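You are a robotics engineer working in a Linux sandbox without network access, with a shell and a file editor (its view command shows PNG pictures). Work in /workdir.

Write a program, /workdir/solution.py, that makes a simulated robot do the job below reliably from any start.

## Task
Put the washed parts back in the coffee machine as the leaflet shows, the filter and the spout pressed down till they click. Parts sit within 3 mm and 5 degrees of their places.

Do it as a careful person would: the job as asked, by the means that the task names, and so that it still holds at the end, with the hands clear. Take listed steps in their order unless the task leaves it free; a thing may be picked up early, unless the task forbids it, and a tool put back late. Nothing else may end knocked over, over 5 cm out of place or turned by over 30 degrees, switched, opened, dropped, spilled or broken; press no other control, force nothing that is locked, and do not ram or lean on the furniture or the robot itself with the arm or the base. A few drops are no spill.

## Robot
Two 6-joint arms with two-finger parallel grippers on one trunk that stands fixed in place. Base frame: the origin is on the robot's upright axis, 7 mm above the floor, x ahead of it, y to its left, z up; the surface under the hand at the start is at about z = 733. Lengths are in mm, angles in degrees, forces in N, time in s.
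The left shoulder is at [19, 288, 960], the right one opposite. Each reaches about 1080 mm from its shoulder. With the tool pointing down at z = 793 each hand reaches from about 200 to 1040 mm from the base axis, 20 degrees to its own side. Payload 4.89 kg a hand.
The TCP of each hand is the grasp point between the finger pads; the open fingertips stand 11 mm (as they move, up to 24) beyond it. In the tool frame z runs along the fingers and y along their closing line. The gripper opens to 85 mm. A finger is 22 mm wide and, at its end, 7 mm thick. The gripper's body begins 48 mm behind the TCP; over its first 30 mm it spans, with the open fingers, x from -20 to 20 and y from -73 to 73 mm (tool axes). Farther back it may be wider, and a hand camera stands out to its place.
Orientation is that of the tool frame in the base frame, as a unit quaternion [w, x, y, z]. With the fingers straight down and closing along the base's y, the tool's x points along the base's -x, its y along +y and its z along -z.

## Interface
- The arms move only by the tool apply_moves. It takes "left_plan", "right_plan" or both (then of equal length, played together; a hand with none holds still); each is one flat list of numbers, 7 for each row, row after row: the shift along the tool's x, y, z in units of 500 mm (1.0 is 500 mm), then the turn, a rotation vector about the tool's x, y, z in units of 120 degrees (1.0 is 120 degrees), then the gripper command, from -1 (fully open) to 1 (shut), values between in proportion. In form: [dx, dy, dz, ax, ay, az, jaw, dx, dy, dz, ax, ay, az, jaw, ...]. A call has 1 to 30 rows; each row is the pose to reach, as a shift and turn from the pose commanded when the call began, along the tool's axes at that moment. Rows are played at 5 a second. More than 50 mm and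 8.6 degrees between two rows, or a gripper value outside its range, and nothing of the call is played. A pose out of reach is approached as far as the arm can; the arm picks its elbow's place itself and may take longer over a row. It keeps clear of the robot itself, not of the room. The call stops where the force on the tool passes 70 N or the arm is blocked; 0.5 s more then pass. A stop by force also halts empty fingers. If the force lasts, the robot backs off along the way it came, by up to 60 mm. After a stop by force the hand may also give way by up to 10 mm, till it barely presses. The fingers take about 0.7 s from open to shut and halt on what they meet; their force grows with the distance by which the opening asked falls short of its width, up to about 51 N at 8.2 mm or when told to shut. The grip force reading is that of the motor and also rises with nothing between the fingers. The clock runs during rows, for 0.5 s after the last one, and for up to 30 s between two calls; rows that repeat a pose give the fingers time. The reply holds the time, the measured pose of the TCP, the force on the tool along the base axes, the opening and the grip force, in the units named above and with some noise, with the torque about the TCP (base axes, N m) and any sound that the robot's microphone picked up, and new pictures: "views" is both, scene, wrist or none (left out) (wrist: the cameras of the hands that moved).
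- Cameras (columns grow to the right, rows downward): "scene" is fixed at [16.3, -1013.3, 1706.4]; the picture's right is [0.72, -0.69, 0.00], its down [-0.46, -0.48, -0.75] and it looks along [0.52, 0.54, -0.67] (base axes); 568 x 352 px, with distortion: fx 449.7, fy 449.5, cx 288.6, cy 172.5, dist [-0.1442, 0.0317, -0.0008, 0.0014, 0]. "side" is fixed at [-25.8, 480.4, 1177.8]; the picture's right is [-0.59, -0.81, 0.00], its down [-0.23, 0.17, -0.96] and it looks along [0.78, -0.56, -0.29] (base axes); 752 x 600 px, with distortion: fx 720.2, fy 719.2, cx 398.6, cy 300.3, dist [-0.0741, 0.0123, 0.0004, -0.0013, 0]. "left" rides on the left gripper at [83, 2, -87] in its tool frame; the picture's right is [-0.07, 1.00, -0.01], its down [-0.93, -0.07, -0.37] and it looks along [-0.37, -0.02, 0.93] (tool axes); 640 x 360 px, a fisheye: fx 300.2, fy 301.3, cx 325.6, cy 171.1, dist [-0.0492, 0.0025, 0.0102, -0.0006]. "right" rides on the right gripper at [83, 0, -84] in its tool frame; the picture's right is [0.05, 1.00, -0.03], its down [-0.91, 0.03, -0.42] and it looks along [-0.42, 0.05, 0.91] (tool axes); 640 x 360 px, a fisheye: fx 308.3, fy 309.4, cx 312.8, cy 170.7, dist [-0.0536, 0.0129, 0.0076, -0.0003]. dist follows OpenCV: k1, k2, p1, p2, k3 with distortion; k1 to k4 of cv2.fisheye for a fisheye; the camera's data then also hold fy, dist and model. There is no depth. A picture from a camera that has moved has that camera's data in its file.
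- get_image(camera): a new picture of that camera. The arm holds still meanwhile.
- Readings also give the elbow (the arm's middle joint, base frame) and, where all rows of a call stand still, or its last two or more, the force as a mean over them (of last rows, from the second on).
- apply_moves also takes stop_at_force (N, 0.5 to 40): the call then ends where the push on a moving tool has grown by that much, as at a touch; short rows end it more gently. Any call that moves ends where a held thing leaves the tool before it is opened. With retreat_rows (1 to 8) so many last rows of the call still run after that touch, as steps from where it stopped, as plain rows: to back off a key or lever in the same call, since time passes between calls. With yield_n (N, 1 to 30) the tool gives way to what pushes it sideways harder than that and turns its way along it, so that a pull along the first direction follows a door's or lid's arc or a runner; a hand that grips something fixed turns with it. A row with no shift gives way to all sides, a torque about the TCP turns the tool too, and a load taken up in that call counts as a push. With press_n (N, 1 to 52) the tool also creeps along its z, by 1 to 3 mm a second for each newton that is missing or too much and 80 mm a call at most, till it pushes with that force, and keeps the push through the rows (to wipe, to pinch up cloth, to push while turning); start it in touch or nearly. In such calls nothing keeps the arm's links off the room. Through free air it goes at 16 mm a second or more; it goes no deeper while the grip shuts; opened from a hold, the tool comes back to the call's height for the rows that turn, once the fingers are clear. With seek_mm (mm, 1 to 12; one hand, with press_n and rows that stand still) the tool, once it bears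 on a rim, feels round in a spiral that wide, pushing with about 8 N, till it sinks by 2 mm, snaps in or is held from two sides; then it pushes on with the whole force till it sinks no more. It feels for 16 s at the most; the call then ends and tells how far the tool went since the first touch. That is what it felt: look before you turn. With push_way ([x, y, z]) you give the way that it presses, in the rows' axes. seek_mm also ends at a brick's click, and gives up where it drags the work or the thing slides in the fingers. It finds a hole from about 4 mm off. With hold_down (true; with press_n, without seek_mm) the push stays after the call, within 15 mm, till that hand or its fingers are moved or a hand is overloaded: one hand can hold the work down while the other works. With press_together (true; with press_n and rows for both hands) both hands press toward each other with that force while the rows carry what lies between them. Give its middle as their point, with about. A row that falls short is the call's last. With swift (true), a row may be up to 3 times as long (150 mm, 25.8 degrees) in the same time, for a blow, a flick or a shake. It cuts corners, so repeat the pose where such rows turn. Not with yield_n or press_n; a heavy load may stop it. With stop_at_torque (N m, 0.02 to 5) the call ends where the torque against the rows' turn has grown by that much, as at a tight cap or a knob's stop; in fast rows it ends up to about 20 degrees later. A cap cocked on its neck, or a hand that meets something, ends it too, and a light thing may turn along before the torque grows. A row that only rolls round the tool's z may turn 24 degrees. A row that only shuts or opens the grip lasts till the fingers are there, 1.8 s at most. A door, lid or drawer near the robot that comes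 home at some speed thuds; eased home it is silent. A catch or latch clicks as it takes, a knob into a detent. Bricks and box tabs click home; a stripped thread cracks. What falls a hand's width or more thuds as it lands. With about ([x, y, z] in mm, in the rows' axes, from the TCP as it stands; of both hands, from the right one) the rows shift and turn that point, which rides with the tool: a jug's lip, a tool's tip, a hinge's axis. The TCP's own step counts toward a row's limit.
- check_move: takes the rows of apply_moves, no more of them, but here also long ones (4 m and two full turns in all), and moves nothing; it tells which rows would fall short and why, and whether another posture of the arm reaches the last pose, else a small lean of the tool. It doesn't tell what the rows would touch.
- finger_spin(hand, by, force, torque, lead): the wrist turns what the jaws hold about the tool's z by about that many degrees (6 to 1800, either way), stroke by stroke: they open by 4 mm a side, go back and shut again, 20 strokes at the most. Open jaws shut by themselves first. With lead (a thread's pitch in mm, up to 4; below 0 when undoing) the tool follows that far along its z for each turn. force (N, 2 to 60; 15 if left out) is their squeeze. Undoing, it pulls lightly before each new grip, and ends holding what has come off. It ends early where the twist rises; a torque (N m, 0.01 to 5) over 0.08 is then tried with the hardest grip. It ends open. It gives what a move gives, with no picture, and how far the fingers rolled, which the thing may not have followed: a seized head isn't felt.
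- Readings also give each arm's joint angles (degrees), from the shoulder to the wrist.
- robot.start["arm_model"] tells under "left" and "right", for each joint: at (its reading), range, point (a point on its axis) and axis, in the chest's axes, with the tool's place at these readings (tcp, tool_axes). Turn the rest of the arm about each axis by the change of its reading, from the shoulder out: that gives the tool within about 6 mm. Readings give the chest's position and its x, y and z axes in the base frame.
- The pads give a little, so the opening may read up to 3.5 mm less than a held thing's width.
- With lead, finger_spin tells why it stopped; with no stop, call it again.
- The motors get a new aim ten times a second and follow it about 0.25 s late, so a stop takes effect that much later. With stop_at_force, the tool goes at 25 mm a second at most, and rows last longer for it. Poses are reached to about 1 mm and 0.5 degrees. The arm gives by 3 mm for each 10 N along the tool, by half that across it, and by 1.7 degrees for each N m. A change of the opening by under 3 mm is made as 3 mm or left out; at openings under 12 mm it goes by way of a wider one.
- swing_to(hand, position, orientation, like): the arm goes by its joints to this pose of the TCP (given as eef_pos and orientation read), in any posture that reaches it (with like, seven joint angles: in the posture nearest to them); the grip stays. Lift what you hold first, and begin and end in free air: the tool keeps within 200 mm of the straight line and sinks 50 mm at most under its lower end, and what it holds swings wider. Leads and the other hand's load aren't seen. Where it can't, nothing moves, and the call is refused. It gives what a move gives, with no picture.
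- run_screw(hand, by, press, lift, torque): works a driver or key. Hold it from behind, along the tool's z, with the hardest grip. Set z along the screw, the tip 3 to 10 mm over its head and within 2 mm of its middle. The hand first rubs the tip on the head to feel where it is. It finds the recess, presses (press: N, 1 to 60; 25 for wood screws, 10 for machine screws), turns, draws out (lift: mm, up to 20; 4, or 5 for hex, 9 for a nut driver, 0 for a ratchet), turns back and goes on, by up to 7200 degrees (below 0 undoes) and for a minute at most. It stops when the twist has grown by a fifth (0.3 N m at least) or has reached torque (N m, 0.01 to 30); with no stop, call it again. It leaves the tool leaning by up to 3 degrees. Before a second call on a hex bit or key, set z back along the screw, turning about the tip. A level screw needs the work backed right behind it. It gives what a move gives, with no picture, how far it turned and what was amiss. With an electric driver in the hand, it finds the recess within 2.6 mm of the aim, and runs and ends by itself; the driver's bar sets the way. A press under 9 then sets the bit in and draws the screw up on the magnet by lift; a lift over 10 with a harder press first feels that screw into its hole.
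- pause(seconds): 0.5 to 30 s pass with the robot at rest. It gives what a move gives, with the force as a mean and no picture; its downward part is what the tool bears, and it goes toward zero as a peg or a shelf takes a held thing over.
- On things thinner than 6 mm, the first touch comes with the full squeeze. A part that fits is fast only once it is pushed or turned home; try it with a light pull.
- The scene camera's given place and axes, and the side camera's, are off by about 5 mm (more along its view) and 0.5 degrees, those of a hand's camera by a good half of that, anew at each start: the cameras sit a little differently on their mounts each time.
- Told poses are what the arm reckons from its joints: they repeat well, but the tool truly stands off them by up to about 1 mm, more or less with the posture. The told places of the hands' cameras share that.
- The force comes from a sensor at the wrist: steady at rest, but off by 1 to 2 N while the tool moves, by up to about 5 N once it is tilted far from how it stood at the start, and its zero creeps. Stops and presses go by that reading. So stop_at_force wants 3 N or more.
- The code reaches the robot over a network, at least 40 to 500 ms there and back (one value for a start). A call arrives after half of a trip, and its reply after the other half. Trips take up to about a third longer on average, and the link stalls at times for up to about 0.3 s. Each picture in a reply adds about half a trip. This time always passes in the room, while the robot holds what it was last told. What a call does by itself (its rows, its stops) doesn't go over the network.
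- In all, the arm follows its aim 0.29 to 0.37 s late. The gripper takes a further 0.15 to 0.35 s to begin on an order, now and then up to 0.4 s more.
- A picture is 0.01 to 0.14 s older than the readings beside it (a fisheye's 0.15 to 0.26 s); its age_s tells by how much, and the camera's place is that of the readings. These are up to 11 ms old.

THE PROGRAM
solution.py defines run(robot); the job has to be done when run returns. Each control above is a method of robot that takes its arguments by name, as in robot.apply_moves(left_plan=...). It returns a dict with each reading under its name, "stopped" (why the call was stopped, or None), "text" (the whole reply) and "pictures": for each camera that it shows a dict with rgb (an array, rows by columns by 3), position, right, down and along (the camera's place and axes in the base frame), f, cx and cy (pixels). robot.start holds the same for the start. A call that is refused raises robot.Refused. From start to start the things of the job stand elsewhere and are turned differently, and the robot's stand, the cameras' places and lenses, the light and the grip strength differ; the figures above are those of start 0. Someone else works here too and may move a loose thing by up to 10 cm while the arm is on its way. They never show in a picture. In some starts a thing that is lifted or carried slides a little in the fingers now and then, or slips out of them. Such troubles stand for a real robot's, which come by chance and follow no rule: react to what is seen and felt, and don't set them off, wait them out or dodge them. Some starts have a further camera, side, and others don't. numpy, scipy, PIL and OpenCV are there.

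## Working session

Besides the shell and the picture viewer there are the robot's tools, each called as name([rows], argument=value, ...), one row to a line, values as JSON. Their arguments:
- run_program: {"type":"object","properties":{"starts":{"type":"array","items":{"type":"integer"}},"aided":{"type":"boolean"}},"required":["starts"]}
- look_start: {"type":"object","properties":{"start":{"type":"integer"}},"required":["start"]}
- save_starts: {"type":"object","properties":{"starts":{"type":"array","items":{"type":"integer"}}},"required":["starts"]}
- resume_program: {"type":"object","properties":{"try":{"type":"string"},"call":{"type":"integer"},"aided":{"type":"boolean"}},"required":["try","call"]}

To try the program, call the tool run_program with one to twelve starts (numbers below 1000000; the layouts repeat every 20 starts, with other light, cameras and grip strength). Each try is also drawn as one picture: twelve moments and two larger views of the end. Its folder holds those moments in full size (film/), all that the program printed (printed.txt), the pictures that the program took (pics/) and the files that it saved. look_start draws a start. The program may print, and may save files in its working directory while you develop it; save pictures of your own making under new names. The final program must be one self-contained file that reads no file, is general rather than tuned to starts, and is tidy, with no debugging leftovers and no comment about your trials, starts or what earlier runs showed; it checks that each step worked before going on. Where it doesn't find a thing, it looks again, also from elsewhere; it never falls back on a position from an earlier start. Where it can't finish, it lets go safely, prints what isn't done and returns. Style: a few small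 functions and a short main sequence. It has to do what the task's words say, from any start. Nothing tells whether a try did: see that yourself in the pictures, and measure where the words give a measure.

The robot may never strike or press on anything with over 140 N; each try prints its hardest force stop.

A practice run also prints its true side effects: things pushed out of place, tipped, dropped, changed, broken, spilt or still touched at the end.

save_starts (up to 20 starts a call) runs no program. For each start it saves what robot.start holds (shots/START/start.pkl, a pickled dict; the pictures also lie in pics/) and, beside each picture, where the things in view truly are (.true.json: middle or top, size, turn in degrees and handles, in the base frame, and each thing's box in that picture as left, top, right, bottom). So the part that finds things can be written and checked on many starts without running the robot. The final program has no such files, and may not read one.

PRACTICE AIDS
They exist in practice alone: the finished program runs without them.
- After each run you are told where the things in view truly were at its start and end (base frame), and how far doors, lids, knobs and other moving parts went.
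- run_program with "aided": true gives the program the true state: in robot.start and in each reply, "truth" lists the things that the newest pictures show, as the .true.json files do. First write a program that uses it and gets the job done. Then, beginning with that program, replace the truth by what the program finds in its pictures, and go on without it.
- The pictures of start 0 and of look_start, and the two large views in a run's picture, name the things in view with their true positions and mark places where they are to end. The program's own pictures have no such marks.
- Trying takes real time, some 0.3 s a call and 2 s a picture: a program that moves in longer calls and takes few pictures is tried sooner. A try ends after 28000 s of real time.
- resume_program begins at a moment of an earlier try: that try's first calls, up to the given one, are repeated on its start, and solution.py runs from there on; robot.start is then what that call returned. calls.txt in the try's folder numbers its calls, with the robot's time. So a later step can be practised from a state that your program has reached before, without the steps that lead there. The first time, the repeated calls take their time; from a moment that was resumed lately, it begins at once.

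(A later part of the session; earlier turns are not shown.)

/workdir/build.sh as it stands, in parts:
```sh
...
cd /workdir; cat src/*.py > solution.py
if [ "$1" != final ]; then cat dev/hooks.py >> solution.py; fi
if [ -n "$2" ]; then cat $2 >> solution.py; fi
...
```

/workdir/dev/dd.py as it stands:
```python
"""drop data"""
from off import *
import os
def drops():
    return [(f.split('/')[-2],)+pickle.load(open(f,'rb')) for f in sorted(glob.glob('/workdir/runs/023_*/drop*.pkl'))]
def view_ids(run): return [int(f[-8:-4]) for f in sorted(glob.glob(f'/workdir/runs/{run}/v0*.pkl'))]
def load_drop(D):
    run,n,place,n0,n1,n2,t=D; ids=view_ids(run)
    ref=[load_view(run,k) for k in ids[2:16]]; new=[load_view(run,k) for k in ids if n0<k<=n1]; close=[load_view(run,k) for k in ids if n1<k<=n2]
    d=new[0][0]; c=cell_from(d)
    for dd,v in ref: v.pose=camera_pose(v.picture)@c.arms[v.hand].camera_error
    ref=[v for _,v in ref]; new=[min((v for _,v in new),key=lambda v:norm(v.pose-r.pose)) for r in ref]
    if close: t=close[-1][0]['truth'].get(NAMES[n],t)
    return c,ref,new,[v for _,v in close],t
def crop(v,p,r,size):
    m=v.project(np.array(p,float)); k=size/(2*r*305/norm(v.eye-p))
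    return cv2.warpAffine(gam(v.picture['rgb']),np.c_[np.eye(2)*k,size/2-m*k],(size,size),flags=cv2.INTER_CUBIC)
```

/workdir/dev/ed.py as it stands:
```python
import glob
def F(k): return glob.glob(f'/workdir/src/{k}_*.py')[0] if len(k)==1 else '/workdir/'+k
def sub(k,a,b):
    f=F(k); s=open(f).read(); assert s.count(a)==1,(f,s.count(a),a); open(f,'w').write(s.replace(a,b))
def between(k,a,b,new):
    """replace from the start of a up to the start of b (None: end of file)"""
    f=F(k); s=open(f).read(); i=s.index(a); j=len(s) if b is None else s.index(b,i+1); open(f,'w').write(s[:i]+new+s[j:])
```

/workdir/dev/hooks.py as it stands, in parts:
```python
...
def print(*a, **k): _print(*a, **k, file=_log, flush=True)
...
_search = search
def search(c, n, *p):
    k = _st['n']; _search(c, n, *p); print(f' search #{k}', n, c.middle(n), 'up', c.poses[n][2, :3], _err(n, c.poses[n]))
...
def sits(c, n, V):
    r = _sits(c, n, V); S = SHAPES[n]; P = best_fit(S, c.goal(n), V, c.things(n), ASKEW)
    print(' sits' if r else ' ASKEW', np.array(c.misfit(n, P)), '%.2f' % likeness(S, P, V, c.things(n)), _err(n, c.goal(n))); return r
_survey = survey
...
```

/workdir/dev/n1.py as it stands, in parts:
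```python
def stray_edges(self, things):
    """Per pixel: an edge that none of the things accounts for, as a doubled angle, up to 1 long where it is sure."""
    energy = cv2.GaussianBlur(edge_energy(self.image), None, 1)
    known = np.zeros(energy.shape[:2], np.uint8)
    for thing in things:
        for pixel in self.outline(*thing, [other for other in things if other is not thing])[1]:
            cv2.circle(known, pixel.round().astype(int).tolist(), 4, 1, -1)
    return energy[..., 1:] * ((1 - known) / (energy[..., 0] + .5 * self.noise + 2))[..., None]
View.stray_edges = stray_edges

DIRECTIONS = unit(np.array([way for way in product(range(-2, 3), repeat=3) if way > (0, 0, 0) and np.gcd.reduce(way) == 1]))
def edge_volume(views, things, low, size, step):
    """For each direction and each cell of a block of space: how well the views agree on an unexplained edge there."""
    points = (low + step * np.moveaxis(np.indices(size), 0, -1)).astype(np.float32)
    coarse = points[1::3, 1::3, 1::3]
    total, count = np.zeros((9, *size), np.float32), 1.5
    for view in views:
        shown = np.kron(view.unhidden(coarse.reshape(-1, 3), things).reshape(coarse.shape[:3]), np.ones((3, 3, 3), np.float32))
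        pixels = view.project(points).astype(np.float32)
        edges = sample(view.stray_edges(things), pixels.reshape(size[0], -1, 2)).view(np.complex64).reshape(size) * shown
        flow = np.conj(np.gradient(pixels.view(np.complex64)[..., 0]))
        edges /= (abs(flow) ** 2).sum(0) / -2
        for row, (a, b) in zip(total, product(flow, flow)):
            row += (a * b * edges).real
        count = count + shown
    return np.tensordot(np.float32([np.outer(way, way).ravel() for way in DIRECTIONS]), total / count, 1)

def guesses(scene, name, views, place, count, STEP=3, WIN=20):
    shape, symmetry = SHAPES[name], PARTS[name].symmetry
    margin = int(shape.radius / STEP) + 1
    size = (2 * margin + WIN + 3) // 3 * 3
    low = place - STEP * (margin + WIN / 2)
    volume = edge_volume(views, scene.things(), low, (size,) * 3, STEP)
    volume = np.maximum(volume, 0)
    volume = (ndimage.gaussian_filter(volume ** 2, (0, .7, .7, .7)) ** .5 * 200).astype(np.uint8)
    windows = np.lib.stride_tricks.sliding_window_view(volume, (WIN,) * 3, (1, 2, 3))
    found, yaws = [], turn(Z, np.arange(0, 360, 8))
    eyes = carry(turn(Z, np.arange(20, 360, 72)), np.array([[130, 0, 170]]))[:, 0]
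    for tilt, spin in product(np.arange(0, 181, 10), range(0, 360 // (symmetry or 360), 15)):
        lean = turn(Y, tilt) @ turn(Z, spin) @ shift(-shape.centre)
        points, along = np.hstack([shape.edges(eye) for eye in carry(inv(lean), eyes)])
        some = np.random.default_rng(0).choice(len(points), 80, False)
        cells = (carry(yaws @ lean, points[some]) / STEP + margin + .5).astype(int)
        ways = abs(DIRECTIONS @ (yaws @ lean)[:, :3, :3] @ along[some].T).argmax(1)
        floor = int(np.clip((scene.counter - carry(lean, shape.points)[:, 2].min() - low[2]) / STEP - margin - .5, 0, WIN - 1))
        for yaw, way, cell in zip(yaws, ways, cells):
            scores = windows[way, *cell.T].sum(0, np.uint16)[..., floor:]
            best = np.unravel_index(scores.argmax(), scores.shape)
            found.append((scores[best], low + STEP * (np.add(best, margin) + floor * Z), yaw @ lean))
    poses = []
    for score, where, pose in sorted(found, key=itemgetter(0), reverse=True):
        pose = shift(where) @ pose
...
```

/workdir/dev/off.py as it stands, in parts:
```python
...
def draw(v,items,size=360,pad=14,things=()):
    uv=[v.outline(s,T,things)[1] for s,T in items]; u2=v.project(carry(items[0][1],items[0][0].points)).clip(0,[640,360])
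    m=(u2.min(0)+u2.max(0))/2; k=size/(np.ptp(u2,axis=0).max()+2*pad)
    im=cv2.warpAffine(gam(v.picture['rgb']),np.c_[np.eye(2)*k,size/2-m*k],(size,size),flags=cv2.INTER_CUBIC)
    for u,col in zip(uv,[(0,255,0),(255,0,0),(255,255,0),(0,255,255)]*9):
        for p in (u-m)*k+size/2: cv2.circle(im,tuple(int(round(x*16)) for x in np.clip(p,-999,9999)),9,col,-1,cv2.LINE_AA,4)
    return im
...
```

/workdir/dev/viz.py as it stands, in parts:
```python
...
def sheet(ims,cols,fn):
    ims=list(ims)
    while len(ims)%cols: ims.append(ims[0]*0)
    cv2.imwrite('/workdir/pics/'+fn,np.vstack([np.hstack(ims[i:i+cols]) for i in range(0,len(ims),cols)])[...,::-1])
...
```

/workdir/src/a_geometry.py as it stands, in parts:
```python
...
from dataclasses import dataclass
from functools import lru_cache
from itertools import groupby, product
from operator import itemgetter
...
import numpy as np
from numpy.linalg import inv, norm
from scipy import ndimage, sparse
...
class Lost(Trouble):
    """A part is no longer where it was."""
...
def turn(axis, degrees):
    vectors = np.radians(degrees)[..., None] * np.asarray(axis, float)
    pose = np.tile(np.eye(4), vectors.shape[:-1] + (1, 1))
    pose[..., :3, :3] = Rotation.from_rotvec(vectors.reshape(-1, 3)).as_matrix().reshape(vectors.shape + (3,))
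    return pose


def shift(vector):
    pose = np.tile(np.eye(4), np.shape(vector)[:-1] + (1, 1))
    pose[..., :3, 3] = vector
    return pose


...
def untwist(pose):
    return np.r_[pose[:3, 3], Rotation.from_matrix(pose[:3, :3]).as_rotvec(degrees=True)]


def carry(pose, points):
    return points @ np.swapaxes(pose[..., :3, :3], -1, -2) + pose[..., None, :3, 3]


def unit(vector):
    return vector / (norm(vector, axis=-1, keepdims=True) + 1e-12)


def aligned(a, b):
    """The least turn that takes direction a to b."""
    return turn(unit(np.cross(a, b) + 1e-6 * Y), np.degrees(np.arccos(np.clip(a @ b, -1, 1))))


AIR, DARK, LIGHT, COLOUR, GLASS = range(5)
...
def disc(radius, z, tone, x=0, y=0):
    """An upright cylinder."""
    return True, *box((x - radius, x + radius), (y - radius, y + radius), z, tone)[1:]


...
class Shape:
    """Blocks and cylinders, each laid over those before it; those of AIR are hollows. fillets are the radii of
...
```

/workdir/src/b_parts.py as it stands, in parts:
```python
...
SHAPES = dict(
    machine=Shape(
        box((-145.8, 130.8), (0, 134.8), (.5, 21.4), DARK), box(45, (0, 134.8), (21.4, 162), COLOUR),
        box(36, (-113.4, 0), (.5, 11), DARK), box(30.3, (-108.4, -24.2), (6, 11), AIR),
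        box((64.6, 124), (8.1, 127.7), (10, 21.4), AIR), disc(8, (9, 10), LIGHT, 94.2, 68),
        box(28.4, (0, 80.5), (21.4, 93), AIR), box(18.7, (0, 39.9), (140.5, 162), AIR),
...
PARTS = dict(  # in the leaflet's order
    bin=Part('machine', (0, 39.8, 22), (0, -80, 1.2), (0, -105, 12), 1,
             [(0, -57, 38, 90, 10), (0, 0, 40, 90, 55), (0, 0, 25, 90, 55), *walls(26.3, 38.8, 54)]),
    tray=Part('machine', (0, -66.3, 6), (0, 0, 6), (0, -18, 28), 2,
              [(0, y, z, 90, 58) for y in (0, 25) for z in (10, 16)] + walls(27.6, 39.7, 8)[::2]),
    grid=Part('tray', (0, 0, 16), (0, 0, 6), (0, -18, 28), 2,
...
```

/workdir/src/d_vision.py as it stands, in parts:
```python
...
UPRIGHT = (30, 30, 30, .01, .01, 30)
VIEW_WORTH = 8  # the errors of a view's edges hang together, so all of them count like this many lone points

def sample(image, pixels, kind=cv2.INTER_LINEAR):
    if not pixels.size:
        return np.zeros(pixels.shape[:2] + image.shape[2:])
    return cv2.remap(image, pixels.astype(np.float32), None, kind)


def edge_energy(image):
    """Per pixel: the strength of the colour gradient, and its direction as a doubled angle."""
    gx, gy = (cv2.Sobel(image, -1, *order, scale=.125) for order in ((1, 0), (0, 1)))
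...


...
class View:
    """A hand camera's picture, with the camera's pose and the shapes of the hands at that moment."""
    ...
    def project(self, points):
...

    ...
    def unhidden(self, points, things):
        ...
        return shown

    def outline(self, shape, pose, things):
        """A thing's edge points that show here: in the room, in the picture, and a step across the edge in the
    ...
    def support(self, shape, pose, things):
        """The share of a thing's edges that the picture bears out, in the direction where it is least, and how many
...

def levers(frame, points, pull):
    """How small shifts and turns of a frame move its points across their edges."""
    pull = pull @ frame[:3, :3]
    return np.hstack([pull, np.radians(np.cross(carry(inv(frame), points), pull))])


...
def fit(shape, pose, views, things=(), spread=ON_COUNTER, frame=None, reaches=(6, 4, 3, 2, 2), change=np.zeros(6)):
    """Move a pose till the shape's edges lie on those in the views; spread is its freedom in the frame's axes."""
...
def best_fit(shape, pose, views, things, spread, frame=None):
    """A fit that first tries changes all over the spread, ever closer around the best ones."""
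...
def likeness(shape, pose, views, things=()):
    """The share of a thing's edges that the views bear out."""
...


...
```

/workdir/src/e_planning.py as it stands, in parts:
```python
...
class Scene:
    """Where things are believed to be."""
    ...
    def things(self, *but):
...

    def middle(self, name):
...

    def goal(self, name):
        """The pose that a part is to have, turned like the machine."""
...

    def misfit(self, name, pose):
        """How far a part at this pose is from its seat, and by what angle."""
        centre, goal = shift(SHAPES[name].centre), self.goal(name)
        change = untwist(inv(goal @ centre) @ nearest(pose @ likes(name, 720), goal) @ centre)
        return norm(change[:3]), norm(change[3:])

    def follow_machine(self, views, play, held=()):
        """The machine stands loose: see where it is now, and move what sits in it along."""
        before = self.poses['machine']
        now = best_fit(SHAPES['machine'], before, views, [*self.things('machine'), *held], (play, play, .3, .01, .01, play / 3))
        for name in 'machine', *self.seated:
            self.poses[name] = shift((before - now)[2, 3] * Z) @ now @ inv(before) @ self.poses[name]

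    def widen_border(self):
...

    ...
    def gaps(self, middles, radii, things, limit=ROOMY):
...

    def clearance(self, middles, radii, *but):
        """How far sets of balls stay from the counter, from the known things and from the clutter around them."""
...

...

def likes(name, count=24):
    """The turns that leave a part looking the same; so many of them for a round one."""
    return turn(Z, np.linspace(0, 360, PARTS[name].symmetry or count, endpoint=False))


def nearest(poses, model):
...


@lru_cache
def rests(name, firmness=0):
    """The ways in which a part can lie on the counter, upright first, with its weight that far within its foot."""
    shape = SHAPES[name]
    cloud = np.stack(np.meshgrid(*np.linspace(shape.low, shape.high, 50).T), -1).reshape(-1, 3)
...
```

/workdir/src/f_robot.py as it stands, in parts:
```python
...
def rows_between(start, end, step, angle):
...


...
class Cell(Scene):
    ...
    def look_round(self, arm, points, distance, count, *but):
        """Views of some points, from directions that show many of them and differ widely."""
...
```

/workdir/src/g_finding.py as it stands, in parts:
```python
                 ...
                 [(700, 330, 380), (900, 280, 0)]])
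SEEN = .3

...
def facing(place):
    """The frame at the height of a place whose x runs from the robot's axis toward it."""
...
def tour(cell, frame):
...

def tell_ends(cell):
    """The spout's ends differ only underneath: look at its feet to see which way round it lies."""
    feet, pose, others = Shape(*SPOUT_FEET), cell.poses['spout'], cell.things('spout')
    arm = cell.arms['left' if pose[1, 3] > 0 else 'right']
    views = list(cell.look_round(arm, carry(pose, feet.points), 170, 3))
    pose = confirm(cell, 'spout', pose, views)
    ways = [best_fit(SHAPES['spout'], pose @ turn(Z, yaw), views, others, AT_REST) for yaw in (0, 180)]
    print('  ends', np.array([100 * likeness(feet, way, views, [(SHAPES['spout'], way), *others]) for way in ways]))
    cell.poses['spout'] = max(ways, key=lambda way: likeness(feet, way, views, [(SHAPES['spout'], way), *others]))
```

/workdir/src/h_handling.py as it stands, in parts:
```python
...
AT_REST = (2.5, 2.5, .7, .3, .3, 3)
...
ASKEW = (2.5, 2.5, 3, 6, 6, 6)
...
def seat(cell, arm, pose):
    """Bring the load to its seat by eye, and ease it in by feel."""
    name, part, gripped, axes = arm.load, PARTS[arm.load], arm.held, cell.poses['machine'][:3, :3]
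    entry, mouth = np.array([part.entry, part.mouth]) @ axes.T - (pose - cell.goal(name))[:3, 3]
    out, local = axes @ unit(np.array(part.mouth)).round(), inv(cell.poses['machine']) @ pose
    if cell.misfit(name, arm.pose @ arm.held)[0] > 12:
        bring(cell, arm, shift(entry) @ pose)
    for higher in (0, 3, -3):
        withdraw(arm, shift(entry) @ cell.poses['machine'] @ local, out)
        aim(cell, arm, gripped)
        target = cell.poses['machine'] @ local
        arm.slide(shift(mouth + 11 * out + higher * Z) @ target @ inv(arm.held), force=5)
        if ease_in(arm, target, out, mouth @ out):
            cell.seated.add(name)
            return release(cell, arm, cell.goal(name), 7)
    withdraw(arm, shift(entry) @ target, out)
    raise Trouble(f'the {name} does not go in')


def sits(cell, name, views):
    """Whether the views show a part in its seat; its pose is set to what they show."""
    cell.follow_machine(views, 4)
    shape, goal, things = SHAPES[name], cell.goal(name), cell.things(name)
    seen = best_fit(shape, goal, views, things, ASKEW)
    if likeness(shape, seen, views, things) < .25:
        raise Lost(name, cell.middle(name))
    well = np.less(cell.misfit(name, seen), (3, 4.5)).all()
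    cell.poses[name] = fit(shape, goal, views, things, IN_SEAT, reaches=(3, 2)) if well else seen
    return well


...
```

```bash
cd /workdir/dev && cat > z3.py <<'E'
from dd import *
D=drops()
for i in map(int,sys.argv[1:]):
    c,ref,new,close,t=load_drop(D[i]); n=D[i][1]; S=SHAPES[n]
    if not close: continue
    p=np.array(t['centre']); c.poses.pop(n,0); t0=time.time(); th=c.things()
    G=[best_fit(S,P,close,th,(2.5,2.5,2.5,5,5,5)) for P in pickle.load(open(f'/tmp/G{i}.pkl','rb'))[:16]]
    tl=lambda P: np.degrees(np.arccos(np.clip(P[2,2],-1,1)))
    L=np.array([likeness(S,P,close,th) for P in G]); k=L.argmax(); P=G[k]; C=shift(S.centre)
    other=[j for j in range(len(G)) if rows_between(P@C,nearest(G[j]@likes(n,360),P)@C,3,7)>1]; j=max(other,key=L.item)
    low=min((carry(P,S.points)[:,2]-c.counter).min(),c.gaps(carry(P,S.points),0,th).min())
    pickle.dump(P,open(f'/tmp/P{i}.pkl','wb'))
    print(i,n,'k%d err %.1f tilt %.0f/%d L %.2f next %.2f(%.0f) gap %.1f %.0fs'%(k,norm(carry(P,S.centre)-p),tl(P),t['tilt'],L[k],L[j],tl(G[j]),low,time.time()-t0),flush=True)
E
cat > par.sh <<'E'
#!/bin/bash
# par.sh script N : run over indices 0..N on two cores
export OMP_NUM_THREADS=1; (python3 $1 $(seq 0 2 $2) > /tmp/o1 2>&1 & python3 $1 $(seq 1 2 $2) > /tmp/o2 2>&1; wait); sort -s -n /tmp/o1 /tmp/o2
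E
chmod +x par.sh; ./par.sh z3.py 40
```

```text
0 filter k9 err 0.8 tilt 85/86 L 0.69 next 0.51(80) gap -0.0 2s
1 tank_lid k0 err 0.1 tilt 0/0 L 0.72 next 0.58(2) gap 0.3 3s
2 whisk k4 err 1.5 tilt 25/24 L 0.42 next 0.30(39) gap 0.7 2s
3 frother_lid k0 err 0.4 tilt 0/0 L 0.81 next 0.59(8) gap -0.2 2s
4 holder k0 err 0.8 tilt 146/145 L 0.67 next 0.48(36) gap 0.1 2s
5 spout k0 err 0.6 tilt 92/90 L 0.67 next 0.66(85) gap -0.8 3s
6 filter k0 err 0.9 tilt 86/86 L 0.73 next 0.52(81) gap -3.7 2s
7 tank_lid k0 err 0.6 tilt 0/0 L 0.76 next 0.61(5) gap -8.8 2s
8 frother_lid k0 err 0.7 tilt 24/24 L 0.68 next 0.45(156) gap -0.9 2s
9 holder k2 err 0.5 tilt 88/87 L 0.64 next 0.57(88) gap -2.5 2s
11 filter k0 err 0.7 tilt 90/90 L 0.78 next 0.49(91) gap -0.0 2s
12 tank_lid k0 err 4.6 tilt 1/180 L 0.83 next 0.73(179) gap -5.8 2s
13 whisk k0 err 0.4 tilt 100/99 L 0.41 next 0.28(82) gap 0.2 2s
14 frother_lid k0 err 0.3 tilt 0/0 L 0.66 next 0.45(9) gap 0.1 2s
16 spout k0 err 1.2 tilt 86/90 L 0.57 next 0.54(97) gap -0.6 3s
17 filter k0 err 1.3 tilt 90/90 L 0.70 next 0.47(98) gap 0.8 2s
18 tank_lid k0 err 0.9 tilt 0/0 L 0.76 next 0.61(179) gap -4.5 2s
19 whisk k0 err 0.8 tilt 100/99 L 0.41 next 0.28(85) gap 0.2 2s
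20 frother_lid k0 err 0.7 tilt 0/0 L 0.70 next 0.39(13) gap 0.4 2s
21 holder k0 err 0.6 tilt 91/90 L 0.63 next 0.54(89) gap -0.5 2s
23 filter k0 err 1.0 tilt 90/90 L 0.73 next 0.54(81) gap 1.1 2s
24 tank_lid k13 err 0.7 tilt 2/0 L 0.82 next 0.69(8) gap -0.6 3s
25 whisk k0 err 0.9 tilt 99/99 L 0.44 next 0.33(89) gap 0.6 2s
26 frother_lid k0 err 1.4 tilt 0/0 L 0.83 next 0.45(15) gap 0.0 2s
27 holder k0 err 0.6 tilt 90/90 L 0.55 next 0.45(88) gap 0.9 2s
28 spout k0 err 0.8 tilt 179/180 L 0.69 next 0.45(4) gap -0.5 3s
29 filter k0 err 1.7 tilt 90/90 L 0.69 next 0.52(100) gap -0.9 2s
30 tank_lid k0 err 1.2 tilt 1/0 L 0.75 next 0.56(14) gap -6.7 2s
31 whisk k0 err 1.2 tilt 23/24 L 0.39 next 0.32(36) gap 2.1 2s
32 frother_lid k5 err 1.0 tilt 30/30 L 0.77 next 0.53(150) gap -1.9 2s
33 holder k0 err 0.6 tilt 1/0 L 0.72 next 0.64(179) gap -0.5 2s
34 spout k0 err 1.1 tilt 91/90 L 0.59 next 0.43(84) gap -0.6 3s
35 jug k0 err 0.4 tilt 0/0 L 0.79 next 0.67(0) gap 0.8 3s
36 tank k0 err 1.0 tilt 22/22 L 0.51 next 0.44(158) gap -1.0 5s
37 tray k0 err 0.5 tilt 179/0 L 0.56 next 0.56(0) gap -0.2 2s
38 jug k0 err 0.3 tilt 90/90 L 0.73 next 0.64(90) gap 0.2 3s
39 tank k2 err 1.6 tilt 13/13 L 0.44 next 0.40(166) gap -1.2 5s
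40 grid k0 err 2.4 tilt 1/0 L 0.74 next 0.47(16) gap -2.8 4s
```

```bash
cd /workdir/dev && cat > z3.py <<'E'
from dd import *
D=drops()
for i in map(int,sys.argv[1:]):
    c,ref,new,close,t=load_drop(D[i]); n=D[i][1]; S=SHAPES[n]
    if not close: continue
    p=np.array(t['centre']); c.poses.pop(n,0); t0=time.time(); th=c.things()
    G=[best_fit(S,P,close,th,(2.5,2.5,2.5,5,5,5)) for P in pickle.load(open(f'/tmp/G{i}.pkl','rb'))[:16]]
    tl=lambda P: np.degrees(np.arccos(np.clip(P[2,2],-1,1)))
    def ev(P):
        sh,ct=np.transpose([v.support(S,P,th) for v in close]); sunk=max(0,c.counter-1.5-carry(P,S.points)[:,2].min())
        return (sh-.3-.05*sunk)@ct/np.sqrt(ct.sum()+10)
    L=np.array([ev(P) for P in G]); k=L.argmax(); P=G[k]; C=shift(S.centre)
    other=[j for j in range(len(G)) if rows_between(P@C,nearest(G[j]@likes(n,360),P)@C,8,20)>1]; j=max(other,key=L.item)
    if L[j]>.6*L[k] or norm(carry(P,S.centre)-p)>2: print(i,n,'k%d err %.1f tilt %.0f/%d L %.1f next %.1f(%.0f)'%(k,norm(carry(P,S.centre)-p),tl(P),t['tilt'],L[k],L[j],tl(G[j])),flush=True)
    pickle.dump(P,open(f'/tmp/P{i}.pkl','wb'))
E
./par.sh z3.py 40; cat > z1.py <<'E'
from dd import *
D=drops(); ims=[]
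for i in map(int,sys.argv[1:]):
    c,ref,new,close,t=load_drop(D[i]); n=D[i][1]; P=pickle.load(open(f'/tmp/P{i}.pkl','rb')); ims+=[lab(draw(v,[(SHAPES[n],P)],240,6,c.things(n)),str(i)) for v in close[::2]]
sheet(ims,6,'a.png')
E
python3 z1.py 5 16 34 9 21 27 38 40
```

```text
1 tank_lid k0 err 0.1 tilt 0/0 L 14.3 next 8.9(177)
4 holder k0 err 0.8 tilt 146/145 L 9.2 next 5.7(36)
5 spout k4 err 1.1 tilt 85/90 L 13.5 next 8.1(89)
7 tank_lid k0 err 0.6 tilt 0/0 L 13.6 next 10.3(179)
9 holder k2 err 0.5 tilt 88/87 L 9.3 next 7.2(88)
16 spout k0 err 1.2 tilt 86/90 L 9.8 next 8.4(85)
18 tank_lid k0 err 0.9 tilt 0/0 L 13.7 next 12.1(179)
21 holder k0 err 0.6 tilt 91/90 L 9.5 next 6.7(89)
24 tank_lid k13 err 0.7 tilt 2/0 L 17.3 next 14.1(179)
27 holder k0 err 0.6 tilt 90/90 L 7.7 next 4.7(90)
30 tank_lid k0 err 1.2 tilt 1/0 L 12.6 next 9.1(176)
33 holder k0 err 0.6 tilt 1/0 L 14.6 next 9.8(1)
35 jug k0 err 0.4 tilt 0/0 L 21.0 next 15.2(0)
36 tank k0 err 1.0 tilt 22/22 L 13.4 next 8.9(158)
37 tray k1 err 0.9 tilt 0/0 L 10.3 next 7.3(179)
38 jug k0 err 0.3 tilt 90/90 L 17.2 next 13.6(90)
39 tank k2 err 1.6 tilt 13/13 L 9.5 next 6.6(166)
```

View /workdir/pics/a.png

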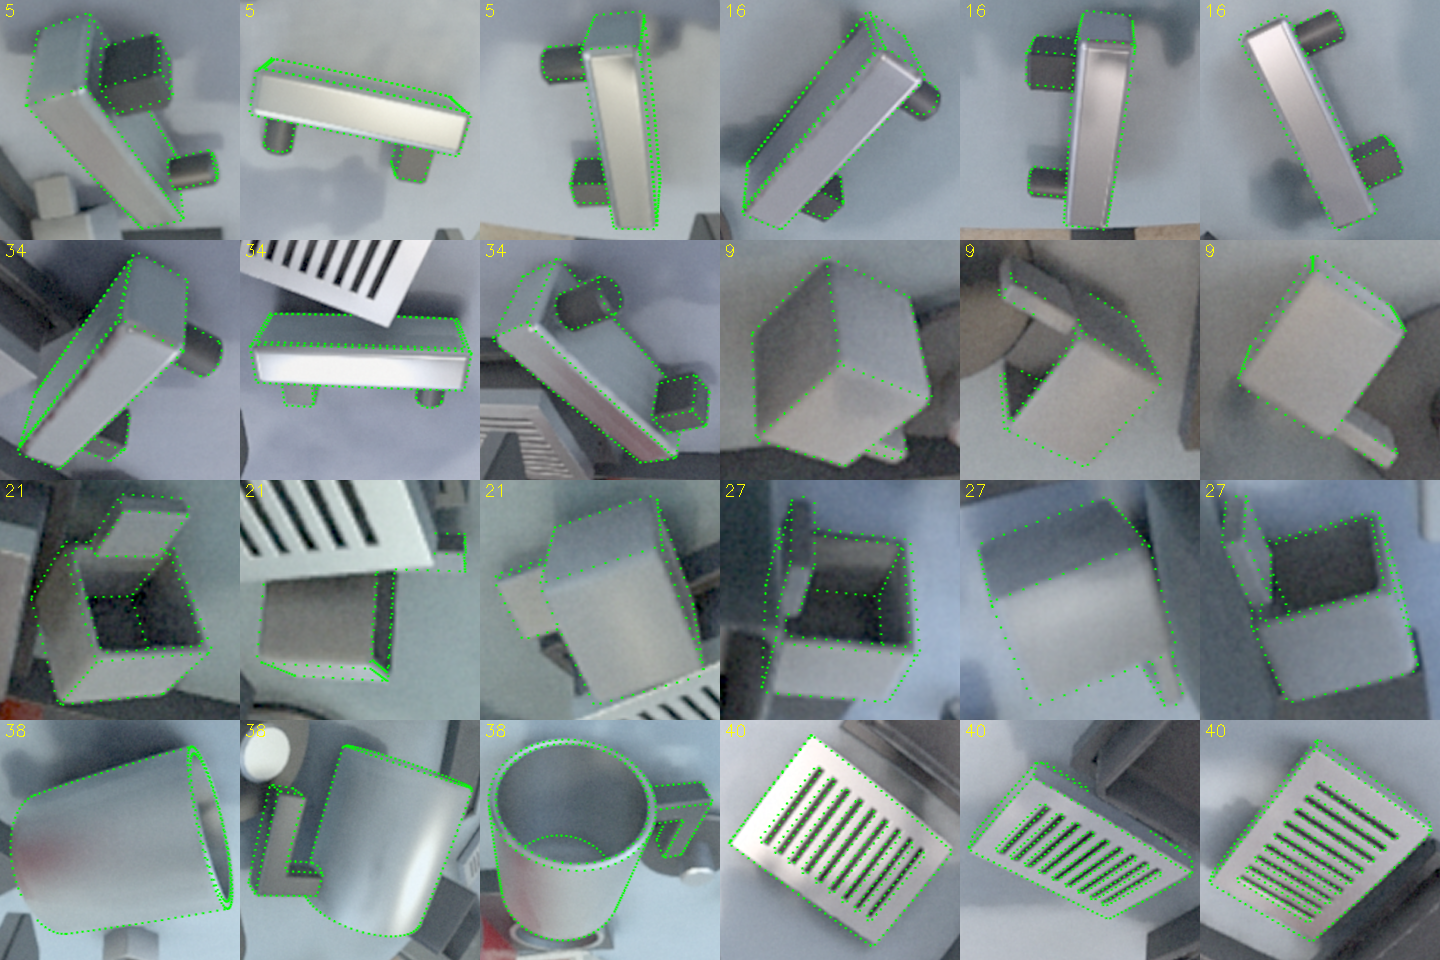

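```bash
cd /workdir/dev && mkdir -p P && cp /tmp/P*.pkl P/ && python3 - <<'E'
from ed import *
sub('dev/dd.py',"    return c,ref,new,","""    for i,E in enumerate(drops()):
        if E[0]==run and E[3]<n0 and os.path.exists(f'P/P{i}.pkl'): c.poses[E[1]]=pickle.load(open(f'P/P{i}.pkl','rb'))
    c.poses.pop(n,0)
    return c,ref,new,""")
E
cat > n2.py <<'E'
def new_places(scene, views, before, last, STEP=4.5):
    """Places, the likeliest first, with edges that no known thing accounts for and that weren't there before."""
    machine = scene.poses['machine'][:3, 3]
    low, tile = machine - [400, 756, 0], (192, 24, 45)
    now, then = (np.hstack([edge_volume(each, things, low + STEP * k * Y, tile, STEP).max(0) for k in range(0, 336, 24)])
                 for each, things in ((views, scene.things()), (before, scene.things(*PARTS))))
    return low, now, then
E
cat > z4.py <<'E'
from dd import *
exec(open('n1.py').read()); exec(open('n2.py').read())
_se=View.stray_edges
def se(s,th):
    if not hasattr(s,'_e'): s._e=_se(s,th)
    return s._e
View.stray_edges=se
D=drops()
for i in map(int,sys.argv[1:]):
    c,ref,new,close,t=load_drop(D[i]); n=D[i][1]; t0=time.time()
    low,a,b=new_places(c,new,ref,D[i][2]); np.savez(f'/tmp/N{i}.npz',low=low,a=a.astype(np.float16),b=b.astype(np.float16))
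    if i<2: print(i,time.time()-t0)
E
./par.sh z4.py 40
```

```text
0 12.738579511642456
1 12.174599885940552
```

```bash
cd /workdir/dev && cat > z5.py <<'E'
from dd import *
D=drops(); ims=[]; out=[]; TH=float(sys.argv[1])
for i in range(41):
    run,n,place,n0,n1,n2,t=D[i]
    if not os.path.exists(f'P/P{i}.pkl'): continue
    p=carry(pickle.load(open(f'P/P{i}.pkl','rb')),SHAPES[n].centre)[0]
    if not os.path.exists(f'/tmp/C{i}.pkl'): pickle.dump(load_drop(D[i])[0].poses,open(f'/tmp/C{i}.pkl','wb'))
    c=Scene(); c.poses=pickle.load(open(f'/tmp/C{i}.pkl','rb'))
    z=np.load(f'/tmp/N{i}.npz'); low,a,b=z['low'],np.float32(z['a']),np.float32(z['b'])
    nov=np.maximum(a-np.maximum(ndimage.maximum_filter(b,3)+.1,TH),0)
    idx=np.argwhere(nov>0); nov[tuple(idx[c.gaps(low+4.5*idx,0,c.things())<4].T)]=0
    m=ndimage.gaussian_filter(nov,SHAPES[n].radius/9,mode='constant'); pk=np.argwhere((m==ndimage.maximum_filter(m,9))&(m>0)); v=m[tuple(pk.T)]; o=np.argsort(-v); P=low+4.5*pk[o]; v=v[o]*1e4
    k=norm(P-p,axis=1).argmin(); out.append(f'{i} {n[:9]} r{k} {(P[k]-p).round().astype(int)} {v[k]:.0f}/{v[int(k==0)]:.0f}'.replace('  ',' '))
    if k>0 or i in (4,13):
        im=np.dstack([(nov.max(2)*5).clip(0,1),a.max(2).clip(0,1)**2,a.max(2).clip(0,1)**2]); im=cv2.resize((im*255).astype(np.uint8),None,fx=1.4,fy=1.4); cv2.circle(im,tuple(((p-low)[1::-1]/4.5*1.4).astype(int)),18,(255,255,0)); ims.append(lab(im,str(i)))
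print('; '.join(out)); sheet(ims[:12],4,'a.png')
E
export OMP_NUM_THREADS=1; python3 z5.py .3
```

```text
0 filter r0 [ 0 30 -3] 224/17; 1 tank_lid r0 [-39 -19  1] 121/60; 2 whisk r3 [ 18 -3 -19] 45/52; 3 frother_l r0 [ 1 -20 -1] 316/25; 4 holder r0 [-10 16  8] 131/57; 5 spout r0 [ 6 -4 5] 529/20; 6 filter r1 [ 0 38 7] 181/182; 7 tank_lid r0 [-52  9  2] 75/38; 8 frother_l r0 [-16 -6 -7] 171/67; 9 holder r0 [ 7 60 -11] 241/134; 11 filter r0 [-6 26 10] 245/5; 12 tank_lid r0 [-14 21  6] 147/4; 13 whisk r0 [ 0 11 2] 429/258; 14 frother_l r1 [ -6 -18  0] 12/135; 16 spout r0 [ 20 -15  9] 298/114; 17 filter r0 [-17 22  0] 153/28; 18 tank_lid r0 [-26 -31  1] 80/23; 19 whisk r0 [ 3 -3 2] 388/76; 20 frother_l r0 [-21 -14 -2] 166/41; 21 holder r0 [17 17 2] 136/93; 23 filter r0 [-7 14 4] 392/60; 24 tank_lid r0 [ 37 -11 10] 222/52; 25 whisk r0 [ 5 -5 1] 363/304; 26 frother_l r0 [ 9 13 3] 344/170; 27 holder r1 [ 3 -23  7] 215/351; 28 spout r0 [-3 33 -4] 193/132; 29 filter r0 [26 3 2] 431/4; 30 tank_lid r0 [ 4 -35  2] 108/43; 31 whisk r7 [ 4 -7 15] 16/116; 32 frother_l r0 [ 9 13 -9] 270/76; 33 holder r14 [ -8  9 -17] 6/200; 34 spout r0 [3 1 4] 294/64; 35 jug r0 [ 29 -17 37] 81/8; 36 tank r0 [105  4 -46] 67/3; 37 tray r0 [73 -9 3] 451/10; 38 jug r0 [-28 -17 10] 168/2; 39 tank r1 [ 32 -63 -33] 9/15; 40 grid r0 [-2 -7 7] 696/74
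```

View /workdir/pics/a.png

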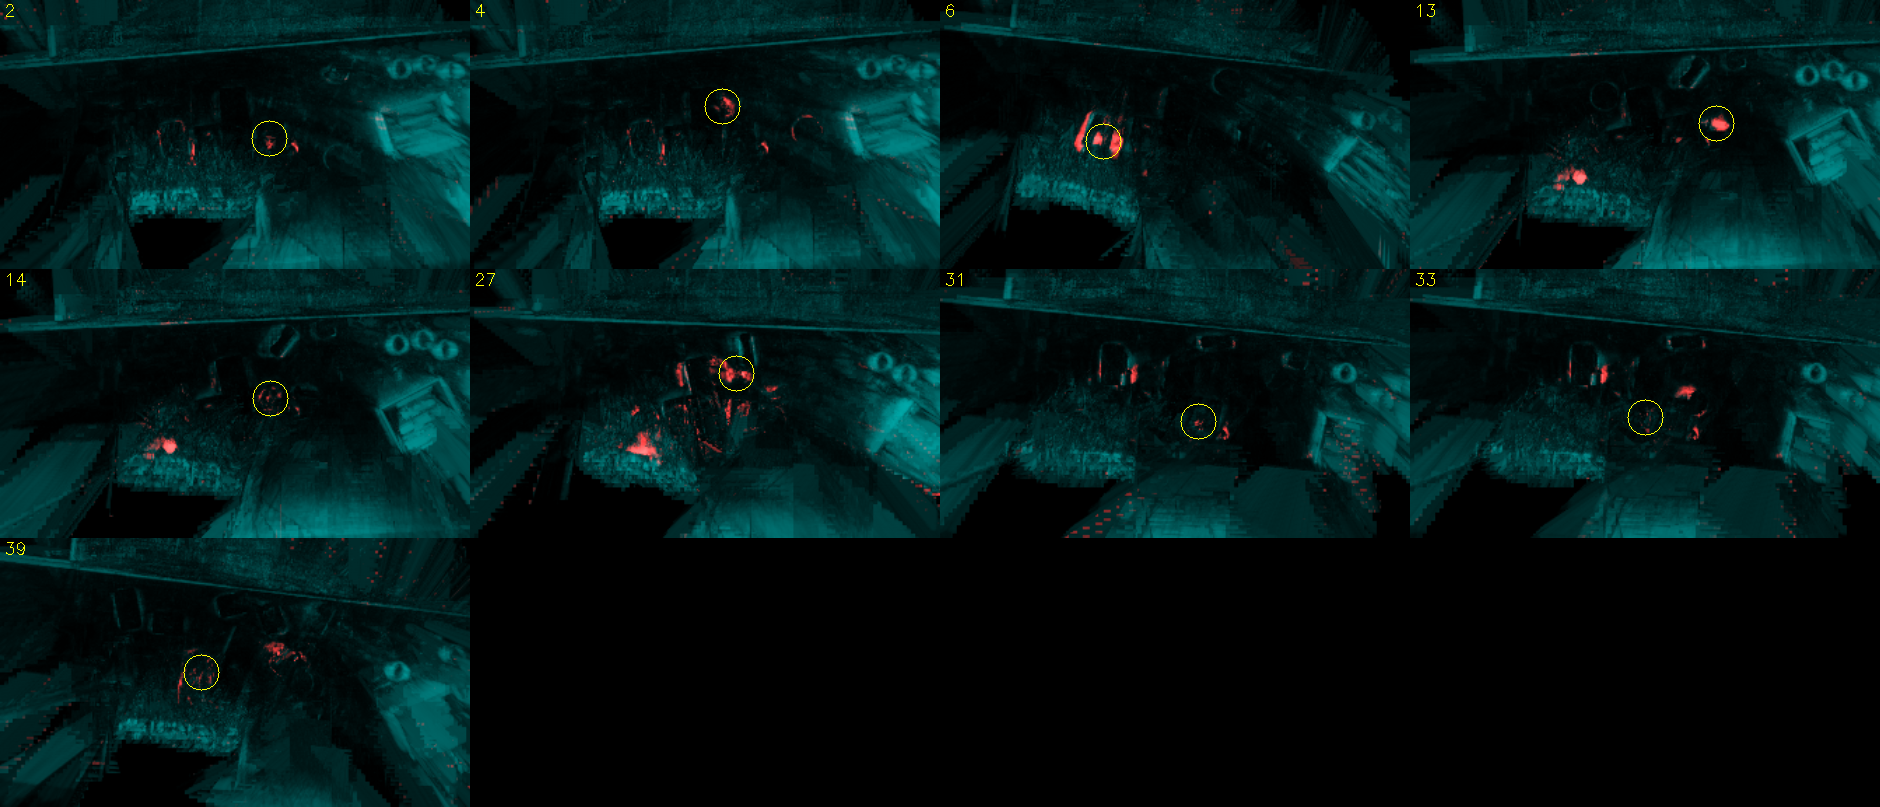

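```bash
cd /workdir/dev && export OMP_NUM_THREADS=1; cat > z1.py <<'E'
from dd import *
D=drops(); ims=[]
A=SHAPES['whisk']
alts=[A,Shape(disc(16,(1,7.5),LIGHT),disc(6,(7.5,66),DARK),fillets=(0,2.5,2.5)),Shape(disc(16,(0,8),LIGHT),disc(6,(8,66),DARK),fillets=(0,3,4)),Shape(disc(16,(0,8),LIGHT),disc(11,(0,8),DARK),disc(6,(8,66),DARK),fillets=(0,3,4))]
for i in (13,19,25,2,31):
    c,ref,new,close,t=load_drop(D[i]); n=D[i][1]; P=pickle.load(open(f'P/P{i}.pkl','rb'))
    if i in (13,25): ims+=[lab(draw(v,[(SHAPES[n],P)],300,2,c.things(n)),str(i)) for v in close[1:]]
    print(i,[round(likeness(S,fit(S,P,close,c.things(),AT_REST,reaches=(2,2)),close,c.things()),2) for S in alts], [round(v.support(A,P,c.things())[0],2) for v in close])
sheet(ims,5,'a.png')
E
python3 z1.py | sed 's/np.float64//g'
```

```text
13 [(0.41), (0.45), (0.47), (0.49)] [(0.4), (0.39), (0.47), (0.37), (0.42), (0.48)]
19 [(0.41), (0.44), (0.48), (0.5)] [(0.36), (0.41), (0.43), (0.53), (0.51), (0.3)]
25 [(0.44), (0.52), (0.58), (0.57)] [(0.43), (0.5), (0.42), (0.38), (0.51), (0.44)]
2 [(0.42), (0.35), (0.35), (0.4)] [(0.26), (0.53), (0.08), (0.41), (0.49), (0.32)]
31 [(0.42), (0.38), (0.37), (0.39)] [(0.37), (0.42), (0.3), (0.39), (0.45), (0.42)]
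```

View /workdir/pics/a.png

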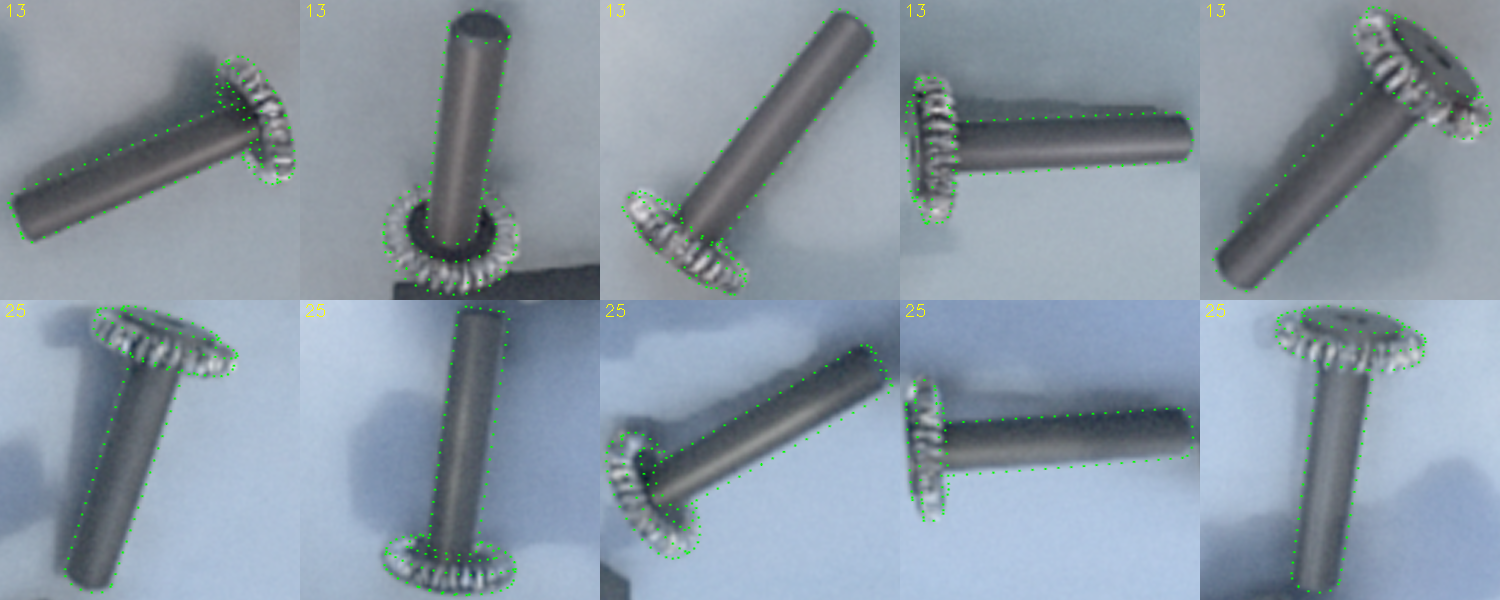

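```bash
cd /workdir/dev && python3 - <<'E'
from ed import *
sub('d','''

def levers(frame''','''
    def stray_edges(self, things):
        """Per pixel: an edge that none of the things accounts for, as a doubled angle, up to 1 long where it is sure."""
        energy = cv2.GaussianBlur(edge_energy(self.image), None, 1)
        weight = 1 / (energy[..., 0] + .5 * self.noise + 2)
        for thing in things:
            for pixel in self.outline(*thing, [other for other in things if other is not thing])[1]:
                cv2.circle(weight, pixel.round().astype(int).tolist(), 4, 0, -1)
        return energy[..., 1:] * weight[..., None]


def levers(frame''')
s=open(F('d')).read().rstrip('\n')
s+='''


def edge_volume(views, things, low, size, step):
    """For each of the DIRECTIONS in turn: how well the views agree on a stray edge in each cell of a block of space."""
    points = np.float32(low + step * np.moveaxis(np.indices(size), 0, -1))
    coarse, total, count = points[1::3, 1::3, 1::3], np.zeros((9, *size), np.float32), 1.5
    for view in views:
        shown = view.unhidden(coarse.reshape(-1, 3), things).reshape(coarse.shape[:3])
        shown, strays = np.kron(shown, np.ones((3, 3, 3), np.float32)), view.stray_edges(things)
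        pixels = np.array([np.float32(view.project(layer)) for layer in points])
        flow = np.conj(np.gradient(pixels.view(np.complex64)[..., 0]))
        edges = np.array([sample(strays, layer) for layer in pixels]).view(np.complex64)[..., 0]
        edges *= -2 * shown / (abs(flow) ** 2 + 1e-9).sum(0)
        for row, (a, b) in zip(total, product(flow, flow)):
            row += (a * b * edges).real
        count += shown
    return (np.tensordot(np.float32(np.outer(way, way).ravel()), total, 1).clip(0) / count for way in DIRECTIONS)


def likely_poses(scene, name, views, place):
    """Try a part in all orientations and at all spots around a place; gives distinct poses, the best first."""
    shape, step, window = SHAPES[name], 3, np.array([36, 36, 27])
    margin, yaws, found = int(shape.radius / 9 + 1) * 3, turn(Z, np.arange(0, 360, 8)), []
    first = np.maximum(place - step * window / 2, [-np.inf, -np.inf, scene.counter + 4])
    volume = np.array([np.uint8(200 * ndimage.gaussian_filter(edges ** 2, .7) ** .5)
                       for edges in edge_volume(views, scene.things(name), first - step * margin, window + 2 * margin, step)])
    windows = sliding_window_view(volume, window, (1, 2, 3))
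    for tilt, spin in product(range(0, 181, 10), range(0, 360 // (PARTS[name].symmetry or 360), 15)):
        poses = yaws @ turn(Y, tilt) @ turn(Z, spin) @ shift(-shape.centre)
        edges = np.hstack([shape.edges(inv(pose)[:3] @ [120, 50, 170, 1]) for pose in poses[::9]])
        points, along = np.random.default_rng(0).choice(edges, 80, False, axis=1)
        for pose in poses:
            ways, cells = abs(DIRECTIONS @ pose[:3, :3] @ along.T).argmax(0), carry(pose, points) / step + margin
            scores = windows[(ways, *cells.round().astype(int).T)].sum(0, np.uint16)
            found.append((scores.max(), shift(first + step * np.array(np.unravel_index(scores.argmax(), window))) @ pose))
    given = []
    for _, pose in sorted(found, key=itemgetter(0), reverse=True):
        if all(np.greater(apart(name, pose, other), (9, 22)).any() for other in given):
            given.append(pose)
            yield pose


'''
open(F('d'),'w').write(s)
sub('d','''VIEW_WORTH =''','''DIRECTIONS = unit(np.array([way for way in product(range(-2, 3), repeat=3) if way > (0, 0, 0) and np.gcd.reduce(way) == 1]))
VIEW_WORTH =''')
sub('a','from numpy.linalg','from numpy.lib.stride_tricks import sliding_window_view\nfrom numpy.linalg')
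between('e','    def misfit(','    def follow_machine','')
sub('e','''

@lru_cache
def rests''','''

def apart(name, pose, other):
    """How far two poses of a part are apart, and by what angle."""
    centre = shift(SHAPES[name].centre)
    change = untwist(inv(other @ centre) @ nearest(pose @ likes(name, 720), other) @ centre)
    return norm(change[:3]), norm(change[3:])


@lru_cache
def rests''')
sub('e','def likes(','@lru_cache\ndef likes(')
sub('h','cell.misfit(name, arm.pose @ arm.held)[0]','apart(name, arm.pose @ arm.held, cell.goal(name))[0]')
sub('h','cell.misfit(name, seen)','apart(name, seen, goal)')
sub('dev/hooks.py','c.misfit(n, P)','apart(n, P, c.goal(n))')
between('g','def search(','def tell_ends','''def fresh_places(cell, name, views):
    """Places where a lost part may be, the likeliest first: those with stray edges that weren't there at the start,
    and the one under where it was last."""
    size, step, last = (192, 336, 45), 4.5, cell.middle(name)
    low = cell.poses['machine'][:3, 3] - step * np.multiply(size, [.5, .5, 0])
    now, before = (reduce(np.maximum, edge_volume(*sight, low, size, step))
                   for sight in ((views, cell.things(name)), (cell.first_views, cell.things(*PARTS))))
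    fresh = now - np.maximum(ndimage.maximum_filter(before, 3) + .1, .3)
    fresh[fresh > 0] *= cell.gaps(low + step * np.argwhere(fresh > 0), 0, cell.things(name)) > 4
    fresh = ndimage.gaussian_filter(fresh.clip(0), SHAPES[name].radius / 9, mode='constant')
    peaks = (fresh == ndimage.maximum_filter(fresh, 19)) & (fresh > 0)
    places, fall = low + step * np.argwhere(peaks), np.linspace(last, last - 400 * Z, 80)
    places = places[np.argsort(-fresh[peaks] / (150 + norm(places - last, axis=1)) ** 2)]
    return [*places[:1], fall[(cell.clearance(fall[:, None], 12, name) < 0).argmax()] + 20 * Z, *places[1:4]]


def credit(scene, name, pose, views):
    """How much the views speak for a pose of a part; less where it would float, or lie sunk in the counter."""
    shape, things = SHAPES[name], scene.things(name)
    shares, counts = np.transpose([view.support(shape, pose, things) for view in views])
    points = carry(pose, shape.points)
    gap = min(points[:, 2].min() - scene.counter, scene.gaps(points, 0, things).clip(0).min())
    return (shares - SEEN - .05 * max(0, abs(gap) - 1.5)) @ counts / np.sqrt(counts.sum() + 10)


def laid_flat(scene, name, pose):
    """The nearest pose in which a part rests on the counter alone."""
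    centre = SHAPES[name].centre
    rest = max(np.vstack(rests(name)[:, None] @ likes(name, 360)), key=lambda rest: rest[2, :3] @ pose[2, :3])
    flat = aligned(pose[:3, :3] @ rest[2, :3], Z) @ pose
    flat[:3, 3] = *(flat[:, 3] + (pose - flat) @ [*centre, 1])[:2], scene.counter + rest[2, 3]
    return flat


def recognise(scene, name, views, place):
    """How a part lies, if it is near a place."""
    shape, things = SHAPES[name], scene.things(name)
    poses = [best_fit(shape, pose, views, things, ASKEW) for pose in islice(likely_poses(scene, name, views, place), 20)]
    pose = max(poses, key=lambda pose: credit(scene, name, pose, views))
    flat = best_fit(shape, laid_flat(scene, name, pose), views, things, AT_REST)
    return flat if credit(scene, name, flat, views) > .87 * credit(scene, name, pose, views) else pose


def search(cell, name):
    """Find a lost part, however it lies, and note any others that are no longer in their places."""
    views, finds = tour(cell, facing(cell.poses['machine'][:3, 3])), []
    cell.follow_machine(views, 4)
    for place in fresh_places(cell, name, views):
        cell.poses[name] = shift(place - SHAPES[name].centre)
        close = list(cell.look_round(cell.arm_for(place), place + 15 * DIRECTIONS, 150 + SHAPES[name].radius, 6, name))
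        pose = recognise(cell, name, close, place)
        finds.append((credit(cell, name, pose, close), pose))
        if likeness(SHAPES[name], pose, close, cell.things(name)) > SURE:
            break
    merit, cell.poses[name] = max(finds, key=itemgetter(0))
    if merit < 1:
        raise Lost(name)
    cell.widen_border()


''')
sub('a','import lru_cache','import lru_cache, reduce'); sub('a','groupby, product','groupby, islice, product')
sub('g','SEEN = .3','SEEN, SURE = .3, .6')
E
cat > z4.py <<'E'
from dd import *
D=drops(); tl=lambda P: np.degrees(np.arccos(np.clip(P[2,2],-1,1)))
for i in map(int,sys.argv[1:]):
    c,ref,new,close,t=load_drop(D[i]); n=D[i][1]; t0=time.time(); S=SHAPES[n]
    if not close: continue
    p=np.array(t['centre']); c.first_views=ref; c.poses[n]=shift(D[i][2]-S.centre); c.follow_machine(new,4)
    pl=np.array(fresh_places(c,n,new)); ok=np.flatnonzero((abs(pl-p)<[52,52,39]).all(1)); t1=time.time()
    k=ok[0] if len(ok) else norm(pl-p,axis=1).argmin()
    P=recognise(c,n,close,pl[k]); s=f'{i} {n} {ok} err {norm(carry(P,S.centre)-p):.1f} {tl(P):.0f}/{t["tilt"]} C {credit(c,n,P,close):.1f} L {likeness(S,P,close,c.things(n)):.2f}'; t2=time.time()
    c.poses[n]=pickle.load(open(f'P/P{i}.pkl','rb'))
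    for m in ('whisk','holder','tank_lid','filter','frother_lid','grid','spout')[i%7:][:2]:
        if m!=n and norm(c.middle(m)-p)>130: P=recognise(c,m,close,p); s+=f' | {m} {credit(c,m,P,close):.1f} {likeness(SHAPES[m],P,close,c.things(m)):.2f}'
    print(s,'%.0f+%.0fs'%(t1-t0,t2-t1) if i<6 else '',flush=True)
E
./par.sh z4.py 40
```

```text
Still running in the background as job /tmp/bash_jobs.1000/7c3b69827656 (pid 7234).
```

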